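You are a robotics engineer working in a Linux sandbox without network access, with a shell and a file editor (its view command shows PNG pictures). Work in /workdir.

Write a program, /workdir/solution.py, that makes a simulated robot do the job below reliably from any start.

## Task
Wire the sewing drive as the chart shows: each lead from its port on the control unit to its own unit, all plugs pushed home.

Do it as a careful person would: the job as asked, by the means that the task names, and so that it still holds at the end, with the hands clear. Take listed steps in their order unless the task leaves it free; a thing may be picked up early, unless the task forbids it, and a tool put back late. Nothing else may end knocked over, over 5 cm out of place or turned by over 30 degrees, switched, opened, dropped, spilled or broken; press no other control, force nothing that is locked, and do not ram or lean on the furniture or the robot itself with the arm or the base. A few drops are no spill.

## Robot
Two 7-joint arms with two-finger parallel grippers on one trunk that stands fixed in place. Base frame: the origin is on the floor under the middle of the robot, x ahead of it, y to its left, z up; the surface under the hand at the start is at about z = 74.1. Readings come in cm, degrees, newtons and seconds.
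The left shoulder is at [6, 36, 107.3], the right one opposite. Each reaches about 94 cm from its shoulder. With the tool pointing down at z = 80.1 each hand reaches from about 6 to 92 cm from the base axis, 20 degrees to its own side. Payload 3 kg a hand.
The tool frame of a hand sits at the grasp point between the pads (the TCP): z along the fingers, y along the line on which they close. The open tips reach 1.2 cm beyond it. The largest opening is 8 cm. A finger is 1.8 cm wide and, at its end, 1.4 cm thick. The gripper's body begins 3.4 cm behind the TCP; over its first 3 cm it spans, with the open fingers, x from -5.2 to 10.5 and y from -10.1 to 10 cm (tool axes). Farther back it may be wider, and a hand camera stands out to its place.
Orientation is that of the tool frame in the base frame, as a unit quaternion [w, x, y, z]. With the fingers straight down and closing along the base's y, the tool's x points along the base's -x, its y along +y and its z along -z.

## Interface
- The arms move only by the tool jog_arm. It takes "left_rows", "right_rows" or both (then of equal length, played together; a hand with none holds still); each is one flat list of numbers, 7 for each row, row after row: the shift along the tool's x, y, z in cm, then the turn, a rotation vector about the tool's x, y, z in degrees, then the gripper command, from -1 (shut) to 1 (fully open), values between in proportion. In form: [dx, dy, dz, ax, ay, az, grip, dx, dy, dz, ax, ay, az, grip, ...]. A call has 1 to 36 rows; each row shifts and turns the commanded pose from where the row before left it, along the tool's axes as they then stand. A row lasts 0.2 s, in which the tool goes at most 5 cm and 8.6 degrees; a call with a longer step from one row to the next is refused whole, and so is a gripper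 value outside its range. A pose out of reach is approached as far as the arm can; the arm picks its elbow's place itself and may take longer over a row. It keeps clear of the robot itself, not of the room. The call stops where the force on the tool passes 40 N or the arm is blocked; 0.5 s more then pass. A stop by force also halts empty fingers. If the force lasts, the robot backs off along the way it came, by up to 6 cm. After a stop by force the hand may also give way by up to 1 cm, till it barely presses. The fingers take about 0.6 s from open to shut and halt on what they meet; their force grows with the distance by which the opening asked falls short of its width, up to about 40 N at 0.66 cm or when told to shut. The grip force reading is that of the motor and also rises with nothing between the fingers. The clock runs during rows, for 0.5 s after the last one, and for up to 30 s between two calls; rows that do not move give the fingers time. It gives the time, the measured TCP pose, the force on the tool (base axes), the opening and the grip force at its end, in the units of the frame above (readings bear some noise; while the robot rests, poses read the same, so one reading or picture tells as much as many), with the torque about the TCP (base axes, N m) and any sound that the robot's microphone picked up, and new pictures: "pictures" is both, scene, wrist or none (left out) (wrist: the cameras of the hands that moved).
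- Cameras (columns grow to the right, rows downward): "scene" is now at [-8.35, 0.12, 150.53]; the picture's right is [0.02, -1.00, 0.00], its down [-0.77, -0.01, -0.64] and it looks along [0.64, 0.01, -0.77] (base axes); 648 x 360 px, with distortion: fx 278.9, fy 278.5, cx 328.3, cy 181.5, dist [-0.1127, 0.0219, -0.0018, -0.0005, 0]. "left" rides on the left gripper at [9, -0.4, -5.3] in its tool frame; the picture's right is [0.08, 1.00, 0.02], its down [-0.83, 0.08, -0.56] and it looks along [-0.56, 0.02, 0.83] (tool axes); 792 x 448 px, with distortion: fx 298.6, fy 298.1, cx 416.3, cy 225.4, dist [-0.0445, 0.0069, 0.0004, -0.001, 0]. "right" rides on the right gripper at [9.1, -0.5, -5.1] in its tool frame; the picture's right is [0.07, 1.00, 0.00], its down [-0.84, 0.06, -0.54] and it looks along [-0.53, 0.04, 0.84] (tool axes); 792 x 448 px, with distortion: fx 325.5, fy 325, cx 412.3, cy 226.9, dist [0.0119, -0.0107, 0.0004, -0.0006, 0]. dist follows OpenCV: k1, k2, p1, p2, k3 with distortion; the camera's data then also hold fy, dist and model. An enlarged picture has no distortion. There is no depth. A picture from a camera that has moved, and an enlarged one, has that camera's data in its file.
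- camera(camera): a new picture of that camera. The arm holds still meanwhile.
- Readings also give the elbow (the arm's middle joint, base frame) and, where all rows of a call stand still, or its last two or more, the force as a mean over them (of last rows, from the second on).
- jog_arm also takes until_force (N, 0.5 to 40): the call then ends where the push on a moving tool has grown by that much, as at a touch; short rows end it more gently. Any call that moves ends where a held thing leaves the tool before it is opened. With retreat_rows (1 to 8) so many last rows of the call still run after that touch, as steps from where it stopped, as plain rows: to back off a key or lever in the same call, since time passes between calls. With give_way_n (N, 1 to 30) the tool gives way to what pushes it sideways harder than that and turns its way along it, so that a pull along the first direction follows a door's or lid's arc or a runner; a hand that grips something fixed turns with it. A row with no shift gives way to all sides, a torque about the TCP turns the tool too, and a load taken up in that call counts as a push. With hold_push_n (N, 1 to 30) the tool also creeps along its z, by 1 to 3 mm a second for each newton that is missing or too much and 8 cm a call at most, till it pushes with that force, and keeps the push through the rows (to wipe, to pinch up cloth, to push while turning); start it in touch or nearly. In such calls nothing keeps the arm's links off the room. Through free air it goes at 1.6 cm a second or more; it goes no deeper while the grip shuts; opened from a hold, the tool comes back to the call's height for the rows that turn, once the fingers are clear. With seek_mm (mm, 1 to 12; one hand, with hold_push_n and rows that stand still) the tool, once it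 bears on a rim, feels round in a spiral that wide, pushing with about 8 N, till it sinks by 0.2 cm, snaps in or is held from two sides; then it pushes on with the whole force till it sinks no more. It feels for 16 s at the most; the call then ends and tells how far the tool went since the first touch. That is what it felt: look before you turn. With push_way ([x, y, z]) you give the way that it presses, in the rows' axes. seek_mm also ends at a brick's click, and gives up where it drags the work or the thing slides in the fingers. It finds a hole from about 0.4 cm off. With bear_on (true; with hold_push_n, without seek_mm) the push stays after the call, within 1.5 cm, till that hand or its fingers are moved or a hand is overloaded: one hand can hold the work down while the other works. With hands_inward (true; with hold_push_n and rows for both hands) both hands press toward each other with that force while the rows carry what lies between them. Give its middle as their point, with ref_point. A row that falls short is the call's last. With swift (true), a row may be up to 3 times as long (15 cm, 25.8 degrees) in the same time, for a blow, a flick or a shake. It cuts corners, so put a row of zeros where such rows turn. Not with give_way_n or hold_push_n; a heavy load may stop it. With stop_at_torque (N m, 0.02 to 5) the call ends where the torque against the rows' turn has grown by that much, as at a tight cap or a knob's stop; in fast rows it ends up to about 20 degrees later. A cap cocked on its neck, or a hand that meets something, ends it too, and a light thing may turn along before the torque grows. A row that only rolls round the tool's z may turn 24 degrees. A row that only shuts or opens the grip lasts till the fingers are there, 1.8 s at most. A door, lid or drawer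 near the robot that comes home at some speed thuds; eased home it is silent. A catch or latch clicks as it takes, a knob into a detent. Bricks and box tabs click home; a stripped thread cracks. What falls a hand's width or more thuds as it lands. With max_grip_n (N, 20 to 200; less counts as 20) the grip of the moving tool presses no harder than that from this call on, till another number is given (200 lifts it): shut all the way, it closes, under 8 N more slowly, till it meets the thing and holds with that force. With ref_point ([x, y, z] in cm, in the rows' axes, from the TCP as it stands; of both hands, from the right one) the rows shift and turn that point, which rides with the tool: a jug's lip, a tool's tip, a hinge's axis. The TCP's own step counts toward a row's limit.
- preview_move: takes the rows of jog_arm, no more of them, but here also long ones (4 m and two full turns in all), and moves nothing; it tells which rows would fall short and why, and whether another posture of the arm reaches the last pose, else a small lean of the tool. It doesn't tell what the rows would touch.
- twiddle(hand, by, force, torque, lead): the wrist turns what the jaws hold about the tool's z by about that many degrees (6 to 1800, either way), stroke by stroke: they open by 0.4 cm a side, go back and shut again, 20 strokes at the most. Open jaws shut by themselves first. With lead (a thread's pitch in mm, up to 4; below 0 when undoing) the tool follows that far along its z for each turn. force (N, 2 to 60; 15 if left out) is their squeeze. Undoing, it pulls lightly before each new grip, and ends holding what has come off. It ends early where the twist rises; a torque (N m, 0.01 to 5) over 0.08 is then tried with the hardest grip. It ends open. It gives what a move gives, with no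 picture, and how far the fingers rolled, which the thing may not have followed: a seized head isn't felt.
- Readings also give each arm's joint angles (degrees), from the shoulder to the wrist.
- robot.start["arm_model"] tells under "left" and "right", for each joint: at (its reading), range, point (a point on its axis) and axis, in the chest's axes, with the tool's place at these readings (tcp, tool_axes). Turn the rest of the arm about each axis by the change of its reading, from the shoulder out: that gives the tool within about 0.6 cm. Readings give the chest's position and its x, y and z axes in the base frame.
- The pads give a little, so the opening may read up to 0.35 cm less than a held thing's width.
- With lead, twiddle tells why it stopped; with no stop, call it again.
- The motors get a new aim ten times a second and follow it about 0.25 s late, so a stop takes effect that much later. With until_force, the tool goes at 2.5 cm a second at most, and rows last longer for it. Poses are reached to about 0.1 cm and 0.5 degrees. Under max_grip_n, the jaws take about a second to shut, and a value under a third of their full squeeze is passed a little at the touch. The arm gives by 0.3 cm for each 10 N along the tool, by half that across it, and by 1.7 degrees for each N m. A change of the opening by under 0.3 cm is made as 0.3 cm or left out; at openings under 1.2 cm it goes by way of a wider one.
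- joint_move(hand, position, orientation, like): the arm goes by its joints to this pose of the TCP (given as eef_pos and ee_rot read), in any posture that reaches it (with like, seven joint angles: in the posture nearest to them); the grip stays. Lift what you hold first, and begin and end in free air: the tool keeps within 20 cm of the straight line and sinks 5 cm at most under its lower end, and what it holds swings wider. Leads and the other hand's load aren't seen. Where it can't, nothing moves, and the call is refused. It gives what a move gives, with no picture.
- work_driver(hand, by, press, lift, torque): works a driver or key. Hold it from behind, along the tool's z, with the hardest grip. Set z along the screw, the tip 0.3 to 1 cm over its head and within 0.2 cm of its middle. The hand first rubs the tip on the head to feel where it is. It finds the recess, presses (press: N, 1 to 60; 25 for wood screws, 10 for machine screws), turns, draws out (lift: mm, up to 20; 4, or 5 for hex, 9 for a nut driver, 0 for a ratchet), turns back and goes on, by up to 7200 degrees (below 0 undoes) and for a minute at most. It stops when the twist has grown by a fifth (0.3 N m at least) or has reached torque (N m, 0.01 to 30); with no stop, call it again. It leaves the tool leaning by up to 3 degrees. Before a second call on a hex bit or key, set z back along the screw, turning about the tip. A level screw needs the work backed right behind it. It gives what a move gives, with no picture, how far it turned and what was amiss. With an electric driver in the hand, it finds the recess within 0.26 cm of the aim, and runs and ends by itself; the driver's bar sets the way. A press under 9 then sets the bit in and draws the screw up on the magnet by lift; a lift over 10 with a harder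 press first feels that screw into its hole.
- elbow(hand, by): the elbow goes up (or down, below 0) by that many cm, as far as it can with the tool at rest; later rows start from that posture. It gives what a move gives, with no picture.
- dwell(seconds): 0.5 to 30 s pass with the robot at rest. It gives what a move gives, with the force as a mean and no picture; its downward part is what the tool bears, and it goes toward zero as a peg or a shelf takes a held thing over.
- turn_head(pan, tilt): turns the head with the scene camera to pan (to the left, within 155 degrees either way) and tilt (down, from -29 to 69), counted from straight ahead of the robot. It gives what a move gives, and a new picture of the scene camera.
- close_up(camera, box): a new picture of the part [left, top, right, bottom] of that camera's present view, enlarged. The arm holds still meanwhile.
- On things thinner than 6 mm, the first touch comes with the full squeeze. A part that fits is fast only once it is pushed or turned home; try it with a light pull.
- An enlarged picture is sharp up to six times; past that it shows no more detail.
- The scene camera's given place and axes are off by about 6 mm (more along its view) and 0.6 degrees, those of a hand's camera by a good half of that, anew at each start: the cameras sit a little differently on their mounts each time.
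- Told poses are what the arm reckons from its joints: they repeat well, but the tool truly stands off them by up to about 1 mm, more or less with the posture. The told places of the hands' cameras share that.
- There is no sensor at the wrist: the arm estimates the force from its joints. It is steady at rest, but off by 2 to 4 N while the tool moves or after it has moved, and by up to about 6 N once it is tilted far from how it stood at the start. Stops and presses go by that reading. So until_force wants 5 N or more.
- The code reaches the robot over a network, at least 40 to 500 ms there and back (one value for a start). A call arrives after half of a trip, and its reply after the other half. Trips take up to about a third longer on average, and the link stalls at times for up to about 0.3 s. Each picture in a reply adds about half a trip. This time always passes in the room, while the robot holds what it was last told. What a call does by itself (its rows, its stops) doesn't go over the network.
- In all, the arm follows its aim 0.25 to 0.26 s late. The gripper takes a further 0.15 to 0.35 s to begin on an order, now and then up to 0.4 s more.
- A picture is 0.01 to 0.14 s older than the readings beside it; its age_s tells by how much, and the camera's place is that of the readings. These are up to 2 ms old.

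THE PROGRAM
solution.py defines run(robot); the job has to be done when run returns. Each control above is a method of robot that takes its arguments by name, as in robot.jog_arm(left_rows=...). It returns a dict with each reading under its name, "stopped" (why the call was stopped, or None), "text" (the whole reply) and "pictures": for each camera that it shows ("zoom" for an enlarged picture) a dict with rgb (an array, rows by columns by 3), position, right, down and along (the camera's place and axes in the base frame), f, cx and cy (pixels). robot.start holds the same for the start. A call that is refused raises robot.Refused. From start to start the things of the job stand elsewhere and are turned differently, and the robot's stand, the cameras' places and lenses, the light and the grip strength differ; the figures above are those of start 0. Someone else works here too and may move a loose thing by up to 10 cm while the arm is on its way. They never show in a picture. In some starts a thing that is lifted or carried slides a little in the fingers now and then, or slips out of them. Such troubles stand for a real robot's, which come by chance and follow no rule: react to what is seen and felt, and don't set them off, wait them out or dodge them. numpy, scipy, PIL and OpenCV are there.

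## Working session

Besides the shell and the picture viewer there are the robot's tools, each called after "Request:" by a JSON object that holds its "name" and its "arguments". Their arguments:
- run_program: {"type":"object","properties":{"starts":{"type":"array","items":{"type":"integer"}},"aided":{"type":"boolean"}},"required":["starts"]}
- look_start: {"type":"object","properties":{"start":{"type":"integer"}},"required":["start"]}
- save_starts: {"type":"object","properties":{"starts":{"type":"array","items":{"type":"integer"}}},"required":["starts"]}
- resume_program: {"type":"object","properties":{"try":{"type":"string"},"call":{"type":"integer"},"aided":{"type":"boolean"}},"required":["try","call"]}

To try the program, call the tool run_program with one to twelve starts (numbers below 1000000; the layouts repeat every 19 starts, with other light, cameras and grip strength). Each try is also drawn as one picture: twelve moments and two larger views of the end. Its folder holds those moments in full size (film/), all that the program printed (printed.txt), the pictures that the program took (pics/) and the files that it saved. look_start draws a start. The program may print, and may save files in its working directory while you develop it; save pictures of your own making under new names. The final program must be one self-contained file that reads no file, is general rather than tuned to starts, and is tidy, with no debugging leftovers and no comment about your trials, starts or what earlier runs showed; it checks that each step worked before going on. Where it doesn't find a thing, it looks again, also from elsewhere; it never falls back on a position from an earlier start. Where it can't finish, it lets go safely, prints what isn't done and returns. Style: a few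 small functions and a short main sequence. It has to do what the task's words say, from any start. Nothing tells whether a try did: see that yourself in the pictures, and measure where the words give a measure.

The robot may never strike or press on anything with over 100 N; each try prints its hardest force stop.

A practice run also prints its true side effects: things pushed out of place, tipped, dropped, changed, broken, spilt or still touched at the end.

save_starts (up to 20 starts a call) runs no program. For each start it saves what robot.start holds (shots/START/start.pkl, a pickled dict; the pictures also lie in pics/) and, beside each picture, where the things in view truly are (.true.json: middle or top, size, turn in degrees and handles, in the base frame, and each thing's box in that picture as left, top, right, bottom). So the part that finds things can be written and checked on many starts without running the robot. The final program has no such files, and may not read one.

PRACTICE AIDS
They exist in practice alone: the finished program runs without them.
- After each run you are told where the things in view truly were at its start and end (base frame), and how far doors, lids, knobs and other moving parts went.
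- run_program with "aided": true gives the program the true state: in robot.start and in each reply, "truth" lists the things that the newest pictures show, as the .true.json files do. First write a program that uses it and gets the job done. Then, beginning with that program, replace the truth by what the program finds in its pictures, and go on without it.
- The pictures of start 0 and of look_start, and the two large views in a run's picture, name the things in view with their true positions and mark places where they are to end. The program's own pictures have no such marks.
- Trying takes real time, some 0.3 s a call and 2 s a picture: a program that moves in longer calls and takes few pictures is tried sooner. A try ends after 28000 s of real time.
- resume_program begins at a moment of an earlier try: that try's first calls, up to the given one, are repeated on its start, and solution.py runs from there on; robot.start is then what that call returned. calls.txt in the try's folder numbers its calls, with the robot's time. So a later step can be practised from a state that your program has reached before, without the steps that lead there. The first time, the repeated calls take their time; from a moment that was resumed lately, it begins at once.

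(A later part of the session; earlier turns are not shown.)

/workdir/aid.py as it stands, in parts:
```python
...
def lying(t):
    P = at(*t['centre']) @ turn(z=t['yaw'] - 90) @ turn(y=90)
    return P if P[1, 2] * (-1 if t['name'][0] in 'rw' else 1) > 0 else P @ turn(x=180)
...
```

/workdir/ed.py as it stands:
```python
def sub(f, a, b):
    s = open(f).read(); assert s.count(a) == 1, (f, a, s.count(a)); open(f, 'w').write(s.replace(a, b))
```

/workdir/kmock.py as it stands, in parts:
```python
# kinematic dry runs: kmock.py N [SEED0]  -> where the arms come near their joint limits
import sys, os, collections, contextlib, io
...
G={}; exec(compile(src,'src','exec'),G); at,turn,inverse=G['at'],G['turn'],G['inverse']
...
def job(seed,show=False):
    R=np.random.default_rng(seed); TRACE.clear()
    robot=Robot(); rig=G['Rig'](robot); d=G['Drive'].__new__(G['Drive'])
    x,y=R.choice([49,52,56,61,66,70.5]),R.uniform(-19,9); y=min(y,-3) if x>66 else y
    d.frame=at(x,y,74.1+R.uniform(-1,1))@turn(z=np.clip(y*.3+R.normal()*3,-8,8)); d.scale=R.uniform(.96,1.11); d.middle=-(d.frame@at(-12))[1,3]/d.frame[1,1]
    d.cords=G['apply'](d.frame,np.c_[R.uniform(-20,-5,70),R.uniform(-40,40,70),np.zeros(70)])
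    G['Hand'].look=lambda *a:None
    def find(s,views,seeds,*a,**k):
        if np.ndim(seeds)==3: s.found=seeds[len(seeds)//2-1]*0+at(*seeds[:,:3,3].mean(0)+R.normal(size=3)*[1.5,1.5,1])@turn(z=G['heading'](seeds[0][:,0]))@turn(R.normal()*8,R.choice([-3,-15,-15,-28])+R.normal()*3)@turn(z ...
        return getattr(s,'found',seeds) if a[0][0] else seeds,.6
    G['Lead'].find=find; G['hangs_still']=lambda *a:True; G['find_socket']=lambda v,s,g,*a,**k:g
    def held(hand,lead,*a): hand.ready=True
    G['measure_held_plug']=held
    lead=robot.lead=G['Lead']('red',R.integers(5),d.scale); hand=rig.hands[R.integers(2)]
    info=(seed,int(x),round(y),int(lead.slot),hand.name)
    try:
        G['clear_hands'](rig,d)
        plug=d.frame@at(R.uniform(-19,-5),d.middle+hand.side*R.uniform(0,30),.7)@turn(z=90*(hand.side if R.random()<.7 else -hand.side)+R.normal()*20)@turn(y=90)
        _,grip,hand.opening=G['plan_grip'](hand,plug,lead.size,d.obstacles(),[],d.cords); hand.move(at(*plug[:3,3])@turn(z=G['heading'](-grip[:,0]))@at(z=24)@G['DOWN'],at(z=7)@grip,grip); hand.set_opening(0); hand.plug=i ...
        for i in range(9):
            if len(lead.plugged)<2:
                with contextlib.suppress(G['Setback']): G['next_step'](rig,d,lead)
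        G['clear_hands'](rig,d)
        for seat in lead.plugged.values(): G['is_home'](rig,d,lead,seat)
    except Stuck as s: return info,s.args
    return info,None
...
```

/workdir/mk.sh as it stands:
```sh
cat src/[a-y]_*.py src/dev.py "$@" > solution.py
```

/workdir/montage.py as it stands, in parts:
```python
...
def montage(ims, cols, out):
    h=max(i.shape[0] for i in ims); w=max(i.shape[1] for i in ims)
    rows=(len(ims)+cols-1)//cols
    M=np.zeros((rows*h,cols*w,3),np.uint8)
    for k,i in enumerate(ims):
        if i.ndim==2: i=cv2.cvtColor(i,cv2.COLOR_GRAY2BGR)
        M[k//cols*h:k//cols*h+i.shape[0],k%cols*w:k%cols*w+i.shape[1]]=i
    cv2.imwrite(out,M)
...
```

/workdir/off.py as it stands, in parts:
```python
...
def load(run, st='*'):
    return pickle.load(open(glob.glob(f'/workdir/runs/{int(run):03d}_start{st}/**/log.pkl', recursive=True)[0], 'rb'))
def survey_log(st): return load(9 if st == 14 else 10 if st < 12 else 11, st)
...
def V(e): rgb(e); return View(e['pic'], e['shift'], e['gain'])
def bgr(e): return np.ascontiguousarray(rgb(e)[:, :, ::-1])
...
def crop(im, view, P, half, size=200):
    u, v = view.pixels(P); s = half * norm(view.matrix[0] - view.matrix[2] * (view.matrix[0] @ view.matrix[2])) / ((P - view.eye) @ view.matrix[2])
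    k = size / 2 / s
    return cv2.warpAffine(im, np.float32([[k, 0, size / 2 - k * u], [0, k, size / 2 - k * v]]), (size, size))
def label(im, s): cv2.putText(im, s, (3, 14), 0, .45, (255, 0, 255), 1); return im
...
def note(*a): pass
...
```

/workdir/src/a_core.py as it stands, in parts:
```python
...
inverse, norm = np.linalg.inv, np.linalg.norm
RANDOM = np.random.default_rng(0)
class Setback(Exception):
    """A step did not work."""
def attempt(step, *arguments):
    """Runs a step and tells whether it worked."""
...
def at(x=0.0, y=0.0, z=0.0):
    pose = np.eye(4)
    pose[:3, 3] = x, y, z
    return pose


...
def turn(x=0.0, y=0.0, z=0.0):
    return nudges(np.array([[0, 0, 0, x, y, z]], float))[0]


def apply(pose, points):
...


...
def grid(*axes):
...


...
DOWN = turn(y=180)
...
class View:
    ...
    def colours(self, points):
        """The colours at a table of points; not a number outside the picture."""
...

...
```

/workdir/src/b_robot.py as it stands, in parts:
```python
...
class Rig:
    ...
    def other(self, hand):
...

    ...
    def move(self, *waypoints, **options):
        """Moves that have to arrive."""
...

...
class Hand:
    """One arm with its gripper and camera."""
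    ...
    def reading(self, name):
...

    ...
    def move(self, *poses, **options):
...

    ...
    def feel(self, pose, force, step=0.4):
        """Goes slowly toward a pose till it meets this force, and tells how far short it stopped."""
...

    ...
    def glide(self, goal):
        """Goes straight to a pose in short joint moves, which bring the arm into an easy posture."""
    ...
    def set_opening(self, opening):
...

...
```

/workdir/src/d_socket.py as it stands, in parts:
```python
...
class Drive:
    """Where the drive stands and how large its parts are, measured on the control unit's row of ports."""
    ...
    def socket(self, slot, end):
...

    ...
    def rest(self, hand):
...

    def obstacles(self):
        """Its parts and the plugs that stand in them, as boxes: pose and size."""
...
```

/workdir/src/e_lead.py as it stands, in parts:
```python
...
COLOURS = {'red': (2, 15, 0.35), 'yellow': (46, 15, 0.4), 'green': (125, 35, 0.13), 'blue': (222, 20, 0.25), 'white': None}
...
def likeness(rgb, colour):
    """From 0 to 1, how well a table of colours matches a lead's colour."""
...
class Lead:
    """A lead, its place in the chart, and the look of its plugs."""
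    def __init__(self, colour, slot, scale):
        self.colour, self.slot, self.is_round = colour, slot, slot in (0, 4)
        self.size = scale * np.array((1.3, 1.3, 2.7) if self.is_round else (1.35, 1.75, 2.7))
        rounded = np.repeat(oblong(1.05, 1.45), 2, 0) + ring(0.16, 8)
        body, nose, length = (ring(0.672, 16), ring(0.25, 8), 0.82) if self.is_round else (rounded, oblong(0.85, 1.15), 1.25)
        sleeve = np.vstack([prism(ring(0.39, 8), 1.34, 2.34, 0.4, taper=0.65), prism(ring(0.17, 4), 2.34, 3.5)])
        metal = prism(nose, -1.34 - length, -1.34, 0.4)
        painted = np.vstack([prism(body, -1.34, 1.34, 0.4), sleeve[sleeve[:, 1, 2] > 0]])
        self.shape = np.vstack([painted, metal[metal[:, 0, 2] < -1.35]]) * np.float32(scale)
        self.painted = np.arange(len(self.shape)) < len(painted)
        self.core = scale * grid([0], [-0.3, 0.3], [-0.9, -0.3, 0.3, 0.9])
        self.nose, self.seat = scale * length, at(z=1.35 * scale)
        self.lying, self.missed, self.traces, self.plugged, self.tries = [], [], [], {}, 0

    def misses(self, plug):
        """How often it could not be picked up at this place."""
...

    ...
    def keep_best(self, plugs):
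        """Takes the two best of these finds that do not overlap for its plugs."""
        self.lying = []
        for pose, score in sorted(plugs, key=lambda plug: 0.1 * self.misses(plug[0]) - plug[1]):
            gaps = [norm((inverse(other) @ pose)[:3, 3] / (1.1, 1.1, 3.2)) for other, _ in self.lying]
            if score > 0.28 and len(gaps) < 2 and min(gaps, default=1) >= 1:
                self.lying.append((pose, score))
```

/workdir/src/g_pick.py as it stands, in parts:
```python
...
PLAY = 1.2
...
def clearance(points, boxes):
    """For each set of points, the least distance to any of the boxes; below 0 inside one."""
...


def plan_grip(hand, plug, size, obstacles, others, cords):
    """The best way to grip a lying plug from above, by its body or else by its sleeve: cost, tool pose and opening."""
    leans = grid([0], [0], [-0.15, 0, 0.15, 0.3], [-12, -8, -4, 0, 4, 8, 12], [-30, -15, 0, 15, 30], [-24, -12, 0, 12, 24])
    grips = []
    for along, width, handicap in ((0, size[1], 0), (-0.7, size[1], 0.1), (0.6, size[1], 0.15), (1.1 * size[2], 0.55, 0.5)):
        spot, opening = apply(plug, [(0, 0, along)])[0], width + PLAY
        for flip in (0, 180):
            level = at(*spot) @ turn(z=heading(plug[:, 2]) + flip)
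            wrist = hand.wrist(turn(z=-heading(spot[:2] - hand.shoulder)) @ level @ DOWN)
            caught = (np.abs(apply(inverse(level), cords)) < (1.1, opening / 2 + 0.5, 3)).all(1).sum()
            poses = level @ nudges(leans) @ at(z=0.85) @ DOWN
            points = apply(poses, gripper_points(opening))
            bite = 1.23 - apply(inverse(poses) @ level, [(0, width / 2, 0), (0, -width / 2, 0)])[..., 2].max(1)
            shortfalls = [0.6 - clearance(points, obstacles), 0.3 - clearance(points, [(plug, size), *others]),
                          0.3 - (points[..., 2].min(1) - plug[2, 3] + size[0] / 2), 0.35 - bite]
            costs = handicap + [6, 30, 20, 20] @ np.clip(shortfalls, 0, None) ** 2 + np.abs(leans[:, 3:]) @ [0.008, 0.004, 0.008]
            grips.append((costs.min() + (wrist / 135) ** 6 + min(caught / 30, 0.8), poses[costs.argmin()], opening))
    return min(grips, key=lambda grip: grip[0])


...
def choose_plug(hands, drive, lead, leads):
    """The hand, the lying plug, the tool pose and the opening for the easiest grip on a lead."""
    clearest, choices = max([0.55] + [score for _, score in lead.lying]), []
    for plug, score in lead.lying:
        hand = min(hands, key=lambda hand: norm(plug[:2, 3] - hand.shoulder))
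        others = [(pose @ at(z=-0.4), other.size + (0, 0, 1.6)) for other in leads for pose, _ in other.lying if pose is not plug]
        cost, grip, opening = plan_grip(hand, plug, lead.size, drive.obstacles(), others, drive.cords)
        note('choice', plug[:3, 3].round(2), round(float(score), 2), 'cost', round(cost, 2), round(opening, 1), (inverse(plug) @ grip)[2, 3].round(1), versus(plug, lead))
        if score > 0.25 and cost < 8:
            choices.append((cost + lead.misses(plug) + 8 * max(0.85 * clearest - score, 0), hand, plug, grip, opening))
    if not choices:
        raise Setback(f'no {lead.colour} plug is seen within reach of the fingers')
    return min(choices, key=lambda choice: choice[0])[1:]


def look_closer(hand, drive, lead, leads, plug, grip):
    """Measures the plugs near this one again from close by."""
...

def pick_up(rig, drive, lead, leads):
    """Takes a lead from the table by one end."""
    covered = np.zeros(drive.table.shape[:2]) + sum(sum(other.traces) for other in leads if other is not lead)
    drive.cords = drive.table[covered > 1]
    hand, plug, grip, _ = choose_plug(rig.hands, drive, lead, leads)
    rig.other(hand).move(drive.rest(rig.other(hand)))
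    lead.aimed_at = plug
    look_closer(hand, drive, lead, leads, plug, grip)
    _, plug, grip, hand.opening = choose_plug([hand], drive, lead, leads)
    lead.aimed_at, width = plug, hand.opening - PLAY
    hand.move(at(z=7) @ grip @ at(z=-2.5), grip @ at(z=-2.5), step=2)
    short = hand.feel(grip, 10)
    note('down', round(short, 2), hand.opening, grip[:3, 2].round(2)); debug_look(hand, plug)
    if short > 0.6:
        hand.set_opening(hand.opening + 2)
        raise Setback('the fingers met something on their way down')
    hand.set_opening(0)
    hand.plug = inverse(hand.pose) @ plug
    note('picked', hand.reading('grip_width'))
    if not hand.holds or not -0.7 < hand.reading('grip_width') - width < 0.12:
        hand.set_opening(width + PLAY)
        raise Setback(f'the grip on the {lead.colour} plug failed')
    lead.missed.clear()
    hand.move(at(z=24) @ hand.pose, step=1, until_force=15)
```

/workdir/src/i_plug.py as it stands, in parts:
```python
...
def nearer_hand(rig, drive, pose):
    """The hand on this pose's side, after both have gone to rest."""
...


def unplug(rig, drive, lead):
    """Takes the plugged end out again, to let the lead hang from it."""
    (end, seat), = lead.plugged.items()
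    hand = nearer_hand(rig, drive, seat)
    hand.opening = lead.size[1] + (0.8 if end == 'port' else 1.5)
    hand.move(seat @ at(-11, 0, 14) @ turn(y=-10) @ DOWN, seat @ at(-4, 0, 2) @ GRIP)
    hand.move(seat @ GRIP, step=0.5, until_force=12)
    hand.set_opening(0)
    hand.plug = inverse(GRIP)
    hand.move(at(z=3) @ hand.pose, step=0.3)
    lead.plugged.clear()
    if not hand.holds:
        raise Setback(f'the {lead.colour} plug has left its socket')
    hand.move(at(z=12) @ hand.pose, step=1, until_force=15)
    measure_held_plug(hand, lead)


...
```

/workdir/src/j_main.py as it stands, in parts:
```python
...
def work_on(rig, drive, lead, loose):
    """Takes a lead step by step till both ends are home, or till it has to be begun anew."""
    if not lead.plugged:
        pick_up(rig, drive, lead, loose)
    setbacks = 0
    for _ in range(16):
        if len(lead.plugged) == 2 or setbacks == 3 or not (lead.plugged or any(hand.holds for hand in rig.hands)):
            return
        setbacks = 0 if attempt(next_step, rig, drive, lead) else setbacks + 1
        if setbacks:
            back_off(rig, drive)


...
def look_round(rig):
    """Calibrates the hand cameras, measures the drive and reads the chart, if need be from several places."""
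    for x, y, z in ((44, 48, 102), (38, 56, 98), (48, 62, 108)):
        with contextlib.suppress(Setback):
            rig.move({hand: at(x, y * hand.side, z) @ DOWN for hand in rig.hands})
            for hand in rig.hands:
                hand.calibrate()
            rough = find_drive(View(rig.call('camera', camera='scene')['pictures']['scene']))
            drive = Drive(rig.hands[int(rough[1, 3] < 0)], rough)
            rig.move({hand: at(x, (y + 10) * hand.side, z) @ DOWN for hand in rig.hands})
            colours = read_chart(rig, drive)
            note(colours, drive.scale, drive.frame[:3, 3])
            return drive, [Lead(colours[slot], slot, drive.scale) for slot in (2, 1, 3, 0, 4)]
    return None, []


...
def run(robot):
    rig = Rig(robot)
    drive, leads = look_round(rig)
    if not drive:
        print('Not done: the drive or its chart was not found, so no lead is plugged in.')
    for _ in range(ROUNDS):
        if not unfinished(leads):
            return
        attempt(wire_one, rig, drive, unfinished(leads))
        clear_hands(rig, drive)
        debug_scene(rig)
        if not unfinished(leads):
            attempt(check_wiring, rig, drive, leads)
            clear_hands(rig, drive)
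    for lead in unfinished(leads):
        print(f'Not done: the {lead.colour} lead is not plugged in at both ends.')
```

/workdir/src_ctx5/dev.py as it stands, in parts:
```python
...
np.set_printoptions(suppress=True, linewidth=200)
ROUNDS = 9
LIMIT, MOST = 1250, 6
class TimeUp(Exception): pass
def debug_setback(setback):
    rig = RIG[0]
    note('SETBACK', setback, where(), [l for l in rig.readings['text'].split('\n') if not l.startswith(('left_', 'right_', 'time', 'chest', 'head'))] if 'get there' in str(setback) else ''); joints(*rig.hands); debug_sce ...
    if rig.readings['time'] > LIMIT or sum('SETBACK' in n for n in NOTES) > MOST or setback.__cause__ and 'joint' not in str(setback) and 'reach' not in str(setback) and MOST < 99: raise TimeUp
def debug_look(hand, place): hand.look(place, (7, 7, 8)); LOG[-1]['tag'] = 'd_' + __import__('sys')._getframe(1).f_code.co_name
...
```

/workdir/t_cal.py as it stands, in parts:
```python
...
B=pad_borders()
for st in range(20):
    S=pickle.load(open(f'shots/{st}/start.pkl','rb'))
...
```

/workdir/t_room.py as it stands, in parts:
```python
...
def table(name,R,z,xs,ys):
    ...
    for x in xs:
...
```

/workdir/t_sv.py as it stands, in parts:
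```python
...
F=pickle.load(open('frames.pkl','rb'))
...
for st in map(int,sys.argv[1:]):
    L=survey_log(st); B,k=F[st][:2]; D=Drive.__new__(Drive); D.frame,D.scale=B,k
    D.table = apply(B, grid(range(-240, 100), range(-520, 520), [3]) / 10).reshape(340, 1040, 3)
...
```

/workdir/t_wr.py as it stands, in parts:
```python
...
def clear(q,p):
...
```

```bash
cd /workdir && python3 - <<'E'
from ed import sub
s=open('src/g_pick.py').read()
i=s.index('def pick_up(')
s=s[:i]+'''def aim_at_plug(rig, drive, lead, leads):
    """Chooses a plug from afar and then from close by. Its place counts as missed till the lead is lifted."""
    covered = np.zeros(drive.table.shape[:2]) + sum(sum(other.traces) for other in leads if other is not lead)
    drive.cords, plug = drive.table[covered > 1], lead.lying[0][0] if lead.lying else drive.frame
    try:
        hand, plug, grip, _ = choose_plug(rig.hands, drive, lead, leads)
        rig.other(hand).move(drive.rest(rig.other(hand)))
        look_closer(hand, drive, lead, leads, plug, grip)
        _, plug, grip, hand.opening = choose_plug([hand], drive, lead, leads)
        return hand, plug, grip
    finally:
        lead.missed.append(plug)


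def pick_up(rig, drive, lead, leads):
    """Takes a lead from the table by one end."""
    hand, plug, grip = aim_at_plug(rig, drive, lead, leads)
    width = hand.opening - PLAY
    hand.move(at(z=7) @ grip @ at(z=-2.5), grip @ at(z=-2.5), step=2)
    short = hand.feel(grip, 10)
    note('down', round(short, 2), hand.opening, grip[:3, 2].round(2)); debug_look(hand, plug)
    if short > 0.6:
        hand.set_opening(hand.opening + 2)
        raise Setback('the fingers met something on their way down')
    hand.set_opening(0)
    hand.plug = inverse(hand.pose) @ plug
    note('picked', hand.reading('grip_width'))
    if not hand.holds or not -0.7 < hand.reading('grip_width') - width < 0.12:
        hand.set_opening(width + PLAY)
        raise Setback(f'the grip on the {lead.colour} plug failed')
    hand.move(at(z=24) @ hand.pose, step=1, until_force=15)
    lead.missed.clear()
'''
open('src/g_pick.py','w').write(s)
sub('src/g_pick.py','if score > 0.25 and cost < 8:','if cost < 8:')
sub('src/e_lead.py','score > 0.28','score > 0.27')
sub('src/g_pick.py','''def plan_grip(hand, plug, size, obstacles, others, cords):
    """The best way to grip a lying plug from above, by its body or else by its sleeve: cost, tool pose and opening."""
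''','''def plan_grip(hand, drive, lead, plug, others):
    """The best way to grip a lying plug from above, by its body or else by its sleeve: cost, tool pose and opening."""
''')
sub('src/g_pick.py','''    grips = []
    for along''','''    grips, size = [], lead.size
    for along''')
sub('src/g_pick.py','apply(inverse(level), cords)','apply(inverse(level), drive.cords)')
sub('src/g_pick.py','clearance(points, obstacles)','clearance(points, drive.obstacles())')
sub('src/g_pick.py','''        spot, opening = apply(plug, [(0, 0, along)])[0], width + PLAY
''','''        spot, opening = apply(plug, [(0, 0, along)])[0], width + PLAY
        handicap += RANDOM.random() * min(lead.misses(plug) / 2, 1.5)
''')
sub('src/g_pick.py','plan_grip(hand, plug, lead.size, drive.obstacles(), others, drive.cords)','plan_grip(hand, drive, lead, plug, others)')
open('src/d_socket.py','a').write('''
    def shows_cord_on_port(self, views, slot):
        """Whether all the views of a port show the cord of a wired lead over it."""
        span = np.linspace(-1.2, 1.2, 13)
        patches = [view.colours(apply(self.socket(slot, 'port'), grid(span, span, [0.4]))[None]) for view in views]
        return any(min((likeness(patch, lead.colour).sum() for patch in patches if np.isfinite(patch).all()), default=0) > 6
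                   for lead in self.leads if lead.plugged)
''')
sub('src/i_plug.py','''def unplug(''','''def clear_port(rig, drive, lead):
    """Pushes what lies over a lead's port back off the control unit, with shut fingertips."""
    port = drive.socket(lead.slot, 'port')
    hand = nearer_hand(rig, drive, port)
    tips, hand.opening = turn(z=-90 * hand.side) @ at(z=1.2) @ DOWN, 0.05
    hand.glide(port @ at(-9, 0, 14) @ tips)
    hand.move(port @ at(-4, 0, 2) @ tips, step=2)
    height = hand.feel(port @ at(-4, 0, -0.3) @ tips, 6, step=0.15) - 0.3
    note('sweep', height); debug_look(hand, port)
    hand.move(at(z=0.15) @ hand.pose)
    note('swept', hand.feel(at(*4.8 * port[:3, 0]) @ hand.pose, 10)); debug_look(hand, port)
    hand.move(at(z=5) @ hand.pose, port @ at(-9, 0, 14) @ tips, step=2)
    debug_look(hand, port)
    hand.opening, lead.port_covered = 8, False
    hand.glide(drive.rest(hand))


def unplug(''')
sub('src/j_main.py','''    if not lead.plugged:
        pick_up(rig, drive, lead, loose)
''','''    if lead.port_covered:
        attempt(clear_port, rig, drive, lead)
    if not lead.plugged:
        pick_up(rig, drive, lead, loose)
''')
sub('src/j_main.py','''            return drive, [Lead(colours[slot], slot, drive.scale) for slot in (2, 1, 3, 0, 4)]
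    return None, []
''','''            drive.leads = [Lead(colours[slot], slot, drive.scale) for slot in (2, 1, 3, 0, 4)]
            return drive
    return None
''')
E
cat > t_port.py <<'E'
from off import *
SL={'red':0,'green':1,'yellow':2,'blue':3,'white':4}; import re
ims=[]
for run,st in eval(sys.argv[1]):
    L=load(run,st)
    H=Hand.__new__(Hand); H.side=1; H.move=lambda *a:None; q=[e for e in L if e['tag']=='run' and e['cam']!='scene'][:2]; H.look=lambda *a,q=[V(e) for e in q[::-1]]:q.pop()
    D=Drive(H,q[0]['place']@at(z=-5))
    S=[e for e in L if e['tag']=='survey']; print('\n',st,end=': ')
    for i in range(4,len(S),4):
        vs=[V(e) for e in S[i:i+4]]; span=np.linspace(-1.2,1.2,13)
        for slot in range(5):
            P=[v.colours(apply(D.socket(slot,'port'),grid(span,span,[.4]))[None]) for v in vs]
            for c in SL:
                r=[int(likeness(p,c).sum()) for p in P if np.isfinite(p).all()]
                if SL[c]!=slot and min(r)>0: print(i//4,slot,c[0],r,end='; ')
        if i==len(S)-4:
            for e,v in zip(S[i:i+4],vs): ims.append(label(crop(bgr(e),v,D.socket(2,'port')[:3,3],14,180),f'{st}'))
montage(ims,8,'v/a.png')
E
python3 t_port.py "[(26,s) for s in (0,3,4,5,8,9,13,17)]"
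```

```text
 0: 1 0 w [127, 168, 118, 169]; 1 1 w [115, 143, 100, 147]; 1 2 w [9, 22, 7, 12]; 1 3 w [117, 146, 118, 116]; 2 0 w [111, 168, 105, 169]; 2 1 w [97, 134, 89, 130]; 2 2 w [6, 20, 6, 11]; 2 3 w [99, 142, 106, 103]; 3 0 w [115, 168, 123, 169]; 3 1 w [103, 139, 105, 147]; 3 2 w [7, 22, 8, 13]; 3 3 w [104, 143, 124, 115]; 4 0 w [125, 167, 127, 169]; 4 1 w [112, 122, 111, 145]; 4 2 w [8, 18, 8, 12]; 4 3 w [113, 123, 128, 112]; 5 0 w [108, 161, 74, 169]; 5 1 w [12, 19, 4, 18]; 5 2 w [9, 13, 4, 9]; 5 3 w [119, 128, 95, 101]; 6 0 w [19, 59, 12, 57]; 6 1 w [10, 17, 3, 10]; 6 2 w [11, 12, 4, 6]; 6 3 w [136, 141, 97, 82]; 7 0 w [15, 50, 23, 66]; 7 1 w [8, 11, 10, 13]; 7 2 w [8, 11, 7, 8]; 7 3 w [118, 112, 122, 96]; 
 3: 1 0 w [84, 168, 92, 169]; 1 1 w [83, 150, 79, 147]; 1 2 w [7, 30, 3, 19]; 1 3 w [87, 134, 82, 168]; 2 0 w [54, 164, 70, 169]; 2 1 w [2, 29, 4, 41]; 2 2 w [2, 23, 1, 29]; 2 3 w [63, 165, 66, 169]; 3 0 w [85, 157, 89, 169]; 3 1 w [6, 23, 7, 40]; 3 2 w [4, 21, 1, 29]; 3 3 w [8, 28, 5, 38]; 4 0 w [60, 164, 70, 169]; 4 1 w [3, 29, 4, 37]; 4 3 w [3, 28, 2, 35]; 
 4: 1 0 w [74, 138, 76, 165]; 1 1 w [81, 113, 78, 116]; 1 2 w [87, 159, 78, 111]; 1 3 w [78, 113, 92, 160]; 2 0 w [78, 129, 61, 164]; 2 1 w [85, 93, 56, 99]; 2 2 w [9, 14, 3, 7]; 2 3 w [80, 87, 69, 75]; 
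 5: 1 0 w [62, 168, 70, 164]; 1 1 w [58, 115, 62, 99]; 1 3 y [10, 33, 9, 24]; 1 3 w [71, 88, 50, 105]; 2 0 w [58, 168, 86, 164]; 2 1 w [54, 111, 75, 95]; 2 2 w [2, 31, 1, 14]; 2 3 y [10, 34, 8, 24]; 2 3 w [69, 87, 62, 104]; 3 0 w [61, 149, 62, 164]; 3 1 w [4, 5, 1, 15]; 3 2 w [4, 25, 1, 11]; 3 3 y [71, 25, 43, 14]; 3 3 w [38, 84, 36, 129]; 4 0 w [62, 64, 141]; 4 1 w [4, 1, 14]; 4 2 w [6, 11, 1, 22]; 4 3 y [67, 24, 24, 14]; 4 3 w [50, 103, 38, 139]; 5 0 w [63, 149, 65, 88]; 5 1 w [3, 4, 2, 11]; 5 3 y [56, 32, 24, 20]; 5 3 w [4, 7, 2, 9]; 6 0 w [8, 46, 6, 56]; 6 3 y [56, 32, 22, 25]; 6 3 w [4, 6, 2, 2]; 
 8: 1 0 w [71, 140, 68, 132]; 1 1 w [75, 96, 72, 54]; 1 2 w [4, 12, 3, 2]; 1 3 w [82, 91, 86, 34]; 2 0 w [73, 157, 56, 160]; 2 1 w [77, 118, 61, 82]; 2 2 w [5, 15, 2, 5]; 2 3 w [85, 116, 76, 61]; 3 0 w [37, 104, 19, 149]; 3 3 w [66, 79, 49, 53]; 
 9: 1 0 w [41, 161, 45, 149]; 1 1 w [41, 124, 46, 76]; 1 2 w [3, 26, 1, 8]; 1 3 w [51, 121, 51, 75]; 2 0 w [57, 103, 46, 150]; 2 1 w [5, 9, 2, 8]; 2 2 w [3, 15, 1, 7]; 2 3 w [77, 80, 57, 78]; 3 0 w [50, 132, 33, 150]; 3 1 w [3, 13, 1, 8]; 3 4 b [66, 53, 48, 51]; 4 0 w [9, 32, 2, 40]; 4 4 b [61, 56, 49, 53]; 
 13: 1 0 w [66, 167, 77, 168]; 1 1 w [60, 119, 70, 156]; 1 2 w [6, 26, 4, 21]; 1 3 w [85, 157, 67, 161]; 
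 17: 1 0 w [86, 168, 95, 169]; 1 1 w [84, 159, 90, 168]; 1 2 w [70, 167, 81, 169]; 1 3 w [5, 28, 4, 30]; 2 0 w [65, 168, 87, 169]; 2 1 w [59, 154, 77, 158]; 2 3 w [1, 19, 3, 28]; 3 0 w [64, 160, 71, 168]; 3 1 w [2, 19, 1, 28]; 3 3 w [2, 25, 3, 28]; 4 0 w [54, 75, 168]; 4 1 w [1, 7, 2, 32]; 4 3 w [5, 22, 3, 27]; 5 0 w [10, 51, 6, 64]; 5 3 w [3, 27, 1, 29]; 
```

View /workdir/v/a.png

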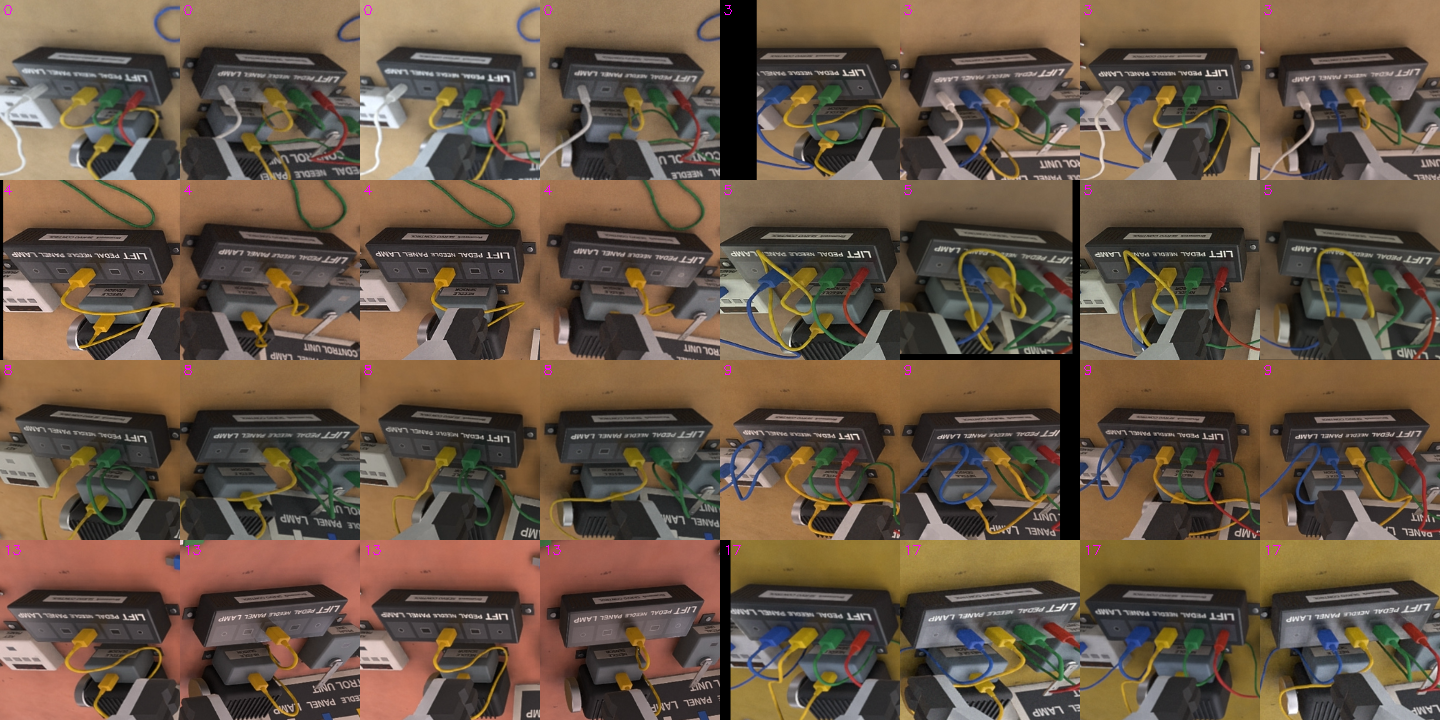

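```bash
cd /workdir && python3 - <<'E'
from ed import sub
sub('src/d_socket.py','default=0) > 6','default=0) > 12')
sub('src/d_socket.py','for lead in self.leads if lead.plugged)','for lead in self.leads if lead.plugged and COLOURS[lead.colour])')
sub('src/j_main.py','''    drive, leads = look_round(rig)
    if not drive:
        print('Not done: the drive or its chart was not found, so no lead is plugged in.')
''','''    drive = look_round(rig)
    if not drive:
        return print('Not done: the drive or its chart was not found, so no lead is plugged in.')
    leads = drive.leads
''')
sub('src/e_lead.py','''        self.lying, self.missed, self.traces, self.plugged, self.tries = [], [], [], {}, 0
''','''        self.lying, self.missed, self.traces, self.plugged = [], [], [], {}
        self.tries, self.port_covered = 0, False
''')
sub('kmock.py',"G['plan_grip'](hand,plug,lead.size,d.obstacles(),[],d.cords)","G['plan_grip'](hand,d,lead,plug,[])")
sub('kmock.py',"    G['Hand'].look=lambda *a:None\n","    G['Hand'].look=lambda *a:None; d.leads=[]\n")
sub('kmock.py',"        G['clear_hands'](rig,d)\n        plug=","        G['clear_hands'](rig,d)\n        if R.random()<.3: G['clear_port'](rig,d,lead)\n        plug=")
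sub('t_sv.py',"D.frame,D.scale=B,k","D.frame,D.scale,D.leads=B,k,[]")
E
cat > t_x2.py <<'E'
from off import *
SL={'yellow':2,'green':1,'blue':3,'red':0,'white':4}; F=pickle.load(open('frames.pkl','rb')); ims=[]
COL={'yellow':(0,255,255),'green':(0,200,0),'blue':(255,0,0),'red':(0,0,255),'white':(255,255,255)}
for run,st,a,b in eval(sys.argv[1]):
    L=[e for e in load(run,st) if e['tag']=='survey'][:4] if run else survey_log(st)[10:14]; B,k=F[st][:2]
    T=apply(B, grid(range(-240, 100), range(-520, 520), [3]) / 10).reshape(340, 1040, 3)
    fl=[np.nan_to_num(V(e).colours(T)) for e in L]; bare=[np.float32(cv2.medianBlur(np.uint8(r.clip(0, 255)), 61)) for r in fl]
    M={c:[*map(Lead(c,SL[c],k).trace,fl,bare)] for c in SL}; G={c:[*map(gaps_in,M[c])] for c in SL}
    print(run,st,*[f'{a[0]}<{b[0]}:{n}' for a in M for b in M for n in [[int((g*m).sum()) for g,m in zip(G[a],M[b])]] if sum(n)],end=' | ')
    for i in range(4):
        ims.append(np.uint8(fl[i].clip(0,255))[:240,a:b,::-1].copy())
    for i in range(4):
        im=np.zeros((340,1040,3),np.uint8)
        for c in SL: im[M[c][i]>0]=COL[c]
        for c in SL: im[G[c][i]>0]=(255,0,255)
        ims.append(im[:240,a:b].copy())
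montage(ims,4,'v/a.png')
E
python3 t_x2.py "[(26,0,520,890),(25,0,520,890)]"
```

```text
26 0 y<b:[0, 0, 1, 0] b<y:[16, 0, 10, 0] | 25 0 y<b:[1, 0, 0, 0] b<y:[14, 0, 12, 0] | 
```

View /workdir/v/a.png

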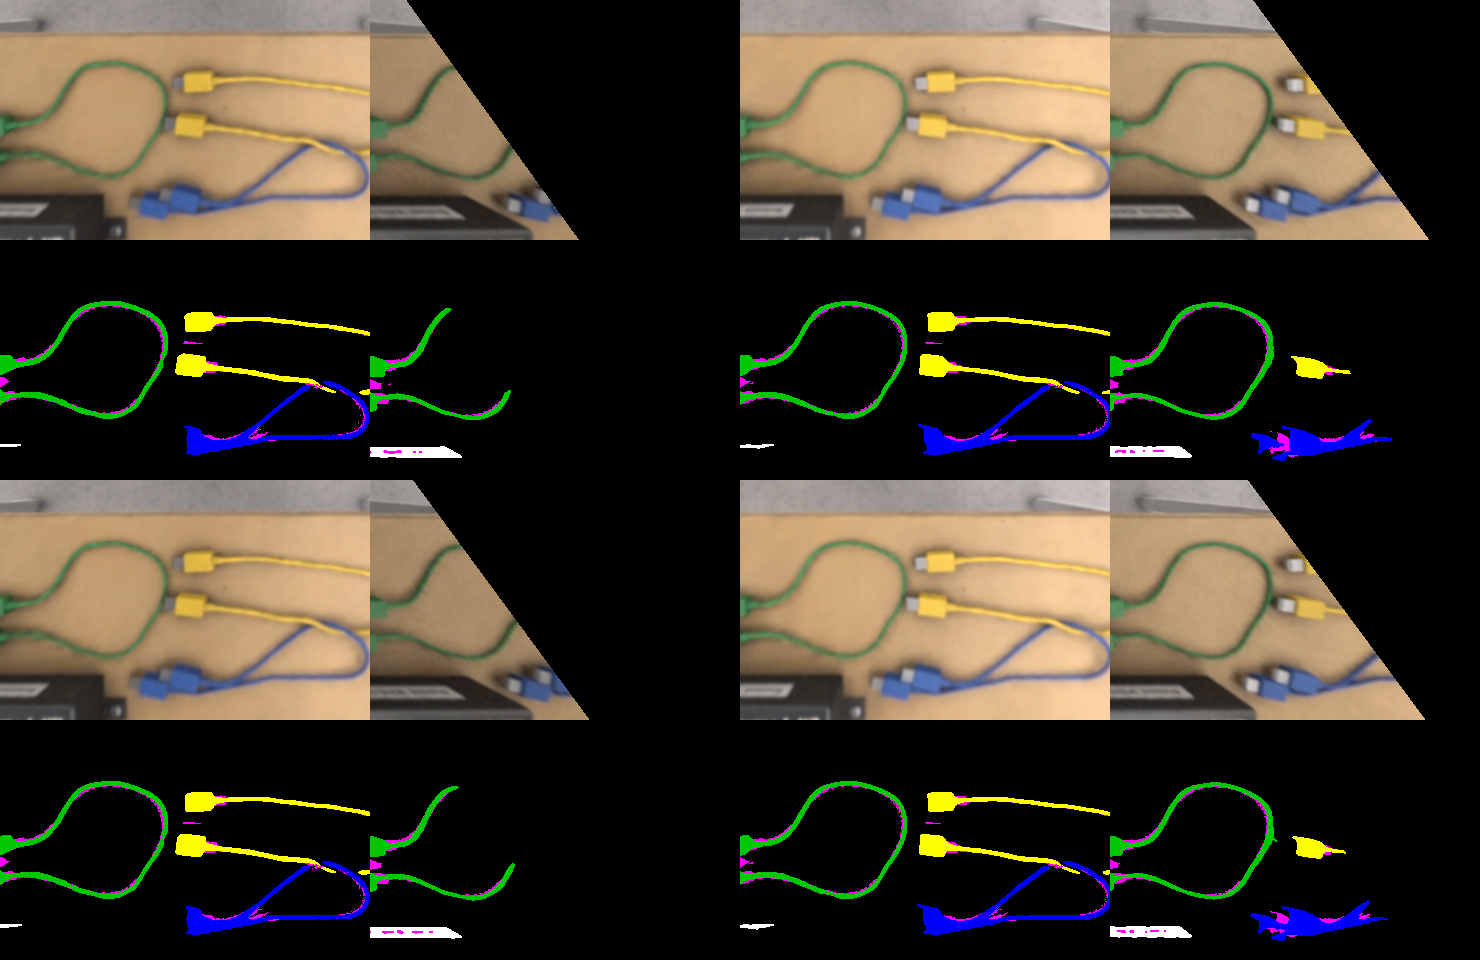

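```bash
cd /workdir && python3 - <<'E'
from ed import sub
sub('src/dev.py',"ROUNDS = 9\nLIMIT, MOST = 1250, 6","LIMIT, MOST = 2200, 12")
sub('src/dev.py'," or setback.__cause__ and 'joint' not in str(setback) and 'reach' not in str(setback) and MOST < 99","")
sub('src/j_main.py',"range(ROUNDS)","range(20)")
E
./mk.sh; cat mock.py | head -60; (timeout 500 python3 kmock.py 100 | cut -c1-190) & timeout 500 python3 mock.py 0 1 | tail -20 | cut -c1-200; wait
```

```text
# smoke test: kinematic mock robot, vision stubbed, random failures.  usage: mock.py P_FAIL SEEDS
import sys, pickle, copy, numpy as np, os, io, contextlib
from scipy.spatial.transform import Rotation
src=open('/workdir/solution.py').read(); S0=pickle.load(open('/workdir/shots/0/start.pkl','rb'))
os.chdir('/tmp'); P=float(sys.argv[1]); called=set()
for seed in range(int(sys.argv[2])):
    G={}; exec(compile(src,'/workdir/solution.py','exec'),G); R=np.random.default_rng(seed); at,turn=G['at'],G['turn']
    def lead():
        f=sys._getframe()
        while f:
            if 'lead' in f.f_locals and hasattr(f.f_locals['lead'],'size'): return f.f_locals['lead']
            f=f.f_back
    class Robot:
        class Refused(Exception): pass
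        def __init__(s):
            s.start=S0; s.r={k:v for k,v in S0.items() if k!='pictures'}
        def get(s,h):
            p=at(*s.r[h+'_eef_pos']); p[:3,:3]=Rotation.from_quat(np.roll(s.r[h+'_ee_rot'],-1)).as_matrix(); return p
        def jog_arm(s,**k):
            s.r=dict(s.r,stopped=None,text='',heard=None)
            if R.random()<P/10: s.r['stopped']='force'; return s.r
            for h in('left','right'):
                if h+'_rows' in k:
                    rows=np.reshape(k[h+'_rows'],(-1,7)); p=s.get(h)
                    assert np.isfinite(rows).all() and abs(rows[:,6]).max()<=1 and np.linalg.norm(rows[:,:3],axis=1).max()<=5 and np.linalg.norm(rows[:,3:6],axis=1).max()<=8.6
                    for n in G['nudges'](rows[:,:6]): p=p@n
                    p[2,3]-=1.4*('seek_mm' in k)
                    s.r[h+'_eef_pos']=p[:3,3].tolist(); s.r[h+'_ee_rot']=np.roll(Rotation.from_matrix(p[:3,:3]).as_quat(),1).tolist()
                    w=4*rows[-1,6]+4; old=s.r[h+'_grip_width']
                    s.r[h+'_grip_width']=w if w else 0 if R.random()<P/10 else min(old,lead().size[1]-.08 if lead() else old)
            s.r['time']+=len(rows)*.2+.7
            if 'seek_mm' in k and R.random()>2*P: s.r['heard']='snap'
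            __import__('json').dumps(k)
            assert k.get('hold_push_n',1)<=30 and 5<=k.get('until_force',5)<=40 and 1<=k.get('seek_mm',1)<=12
            return s.r
        def dwell(s,seconds): s.r=dict(s.r,time=s.r['time']+seconds); return s.r
        def joint_move(s,hand,position,orientation,like):
            if R.random()<P/3: raise s.Refused('no')
            s.r=dict(s.r,**{hand+'_eef_pos':position,hand+'_ee_rot':orientation}); return s.r
        def camera(s,camera): return dict(s.r,pictures=S0['pictures'])
        def close_up(s,camera,box):
            __import__('json').dumps(box)
            return dict(s.r,pictures={'zoom':dict(S0['pictures'][camera])})
    def search(score,seeds,spread,gaps,rounds=12):
        seeds=np.reshape(seeds,(-1,4,4)); s=score(seeds[:3],gaps[0]); assert s.shape==(len(seeds[:3]),)
        return seeds[np.linalg.norm(seeds[:,:3,3]-seeds[:,:3,3].mean(0),axis=1).argmin()], .1 if R.random()<P/2 else .6
    G['search']=search; G['read_chart']=lambda *a:['red','green','yellow','blue','white']; G['LIMIT']=G['MOST']=1e9; G['ROUNDS']=20
    G['Lead'].lying_plugs=lambda s,v,d:[(d.frame@at(-14,s.slot*12-24+j*5,.7)@turn(y=90),.6) for j in(0,1) if R.random()>P]
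    G['save_log']=lambda:None; G['gaps_in']=lambda t:t>1
    sys.setprofile(lambda f,e,a:called.add(f.f_code.co_name) if e=='call' else None) if P else 0
    r=Robot(); out=io.StringIO()
    with contextlib.redirect_stdout(out): G['run'](r)
    sys.setprofile(None); o=out.getvalue()
    print(seed,round(r.r['time']),o.count('Setback'),[l for l in o.split('\n') if l and 'Setback' not in l], G['NOTES'][-2][-900:] if 'CRASH' in o else '')
import re
if P: print('never called:',[n for n in re.findall(r'def (\w+)',src) if n not in called])
0 14 0 ["CRASH TypeError('<lambda>() takes 3 positional arguments but 5 were given')"]   14.0 Traceback (most recent call last):
  File "/workdir/solution.py", line 1168, in run
    try: _run(robot)
         ~~~~^^^^^^^
  File "/workdir/solution.py", line 1087, in run
    attempt(wire_one, rig, drive, unfinished(leads))
    ~~~~~~~^^^^^^^^^^^^^^^^^^^^^^^^^^^^^^^^^^^^^^^^^
  File "/workdir/solution.py", line 22, in attempt
    step(*arguments)
    ~~~~^^^^^^^^^^^^
  File "/workdir/solution.py", line 1042, in wire_one
    survey(rig, drive, loose, len(lead.missed))
    ~~~~~~^^^^^^^^^^^^^^^^^^^^^^^^^^^^^^^^^^^^^
  File "/workdir/solution.py", line 651, in survey
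    lead.keep_best([plug for hand in rig.hands for plug in lead.lying_plugs(views[hand], drive, [0], 0.12)])
                                                           ~~~~~~~~~~~~~~~~^^^^^^^^^^^^^^^^^^^^^^^^^^^^^^^
TypeError: <lambda>() takes 3 positional arguments but 5 were given

stuck 8 of 100
3  4 (11, 49, -5, 0, 'right') ('right', [30, -15, -6, 174, -5, 20, -57]) x: [49, 49, 49]
1 hang+10<present_plug+5 4 (2, 70, -11, 1, 'left') ('left', [12, 41, 14, 21, -10, 119, -113]) x: [70]
1 push_home+3<plug_in+12 6 (14, 49, -9, 4, 'right') ('right', [2, 24, -4, 160, 3, -33, 3]) x: [49]
1  6 (27, 49, -10, 3, 'right') ('right', [161, -42, -147, 163, -4, -33, -51]) x: [49]
1 plug_in+18 noway (65, 52, -4, 0, 'left') ('left', [122, 16, -92, 160, 40, 4, 0]) x: [52]
1 set_opening+2<plug_in+15 2 (72, 70, -19, 4, 'right') ('left', [49, 83, -9, 32, -1, 38, 21]) x: [70]
    clear_hands+3 384 [ 1  3  9 29]
    nearer_hand+2<clear_port+3 66 [ 6  6 10 30]
     196 [-9  0  8 29]
    take_hanging_plug+4 192 [ 6  6 14 32]
    dev find_hanging_plug+4<present_plug+6 548 [-3 -3 -3 -2]
    set_down+13 95 [ 0  0 12 27]
    set_opening+2<set_down+15 95 [ 2  2 14 27]
    dev plug_in+18 252 [-6 -4 -1  0]
    approach+5<plug_in+7 93 [ 2  4 10 32]
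    nearer_hand+2<is_home+2 368 [ 6  6 10 30]
    is_home+4 184 [ 4  6  8 29]
    dev present_plug+13<take_hanging_plug+6 105 [-3 -2 -2 -2]/workdir/solution.py:327: RuntimeWarning: All-NaN slice encountered
  grey = np.nanmedian(view.colours(apply(seen, grid([0.87], [-5.2, 5.2], [-0.2, 0.2, 0.6]))[None])[0], 0)
```

```bash
cd /workdir && sed -i 's/lambda s,v,d:\[/lambda s,v,d,*a:[/' mock.py && sed -i "s/G\['gaps_in'\]=lambda t:t>1/G['gaps_in']=lambda t:t>1; G['Drive'].shows_cord_on_port=lambda *a:R.random()<.2/" mock.py && (timeout 550 python3 mock.py 0.1 1 2>&1 | tail -20 | cut -c1-400) & cd /workdir; sleep 1; timeout 500 python3 mock.py 0 1 2>&1| tail -20 | cut -c1-200; wait
```

```text
/workdir/solution.py:327: RuntimeWarning: All-NaN slice encountered
  grey = np.nanmedian(view.colours(apply(seen, grid([0.87], [-5.2, 5.2], [-0.2, 0.2, 0.6]))[None])[0], 0)
0 12 0 ['Not done: the drive or its chart was not found, so no lead is plugged in.'] 
never called: ['attempt', 'apart', 'angles', 'other', 'holds', 'cord_ahead', 'feel', 'posture', 'faults', 'glide', 'travel', 'set_opening', 'socket', 'local', 'over', 'facing', 'rest', 'obstacles', 'shows_cord_on_port', 'likeness', 'difference', 'gaps_in', 'misses', 'match', 'find', 'find_lying', 'hovering', 'lies_under', 'blobs', 'lying_plugs', 'keep_best', 'upright_bars', 'read_chart', 'on_chart
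/workdir/solution.py:327: RuntimeWarning: All-NaN slice encountered
  grey = np.nanmedian(view.colours(apply(seen, grid([0.87], [-5.2, 5.2], [-0.2, 0.2, 0.6]))[None])[0], 0)
0 644 0 [] 
```

```bash
cd /workdir && timeout 560 python3 mock.py 0.06 3 2>&1 | tail -20 | cut -c1-400
```

```text
/workdir/solution.py:327: RuntimeWarning: All-NaN slice encountered
  grey = np.nanmedian(view.colours(apply(seen, grid([0.87], [-5.2, 5.2], [-0.2, 0.2, 0.6]))[None])[0], 0)
/workdir/solution.py:327: RuntimeWarning: All-NaN slice encountered
  grey = np.nanmedian(view.colours(apply(seen, grid([0.87], [-5.2, 5.2], [-0.2, 0.2, 0.6]))[None])[0], 0)
/workdir/solution.py:327: RuntimeWarning: All-NaN slice encountered
  grey = np.nanmedian(view.colours(apply(seen, grid([0.87], [-5.2, 5.2], [-0.2, 0.2, 0.6]))[None])[0], 0)
0 759 9 [] 
1 771 8 [] 
2 804 5 [] 
never called: ['shows_cord_on_port', 'gaps_in', 'blobs', 'lying_plugs', 'upright_bars', 'read_chart', 'on_chart', 'unplug', 'save_log', 'save_log']
```

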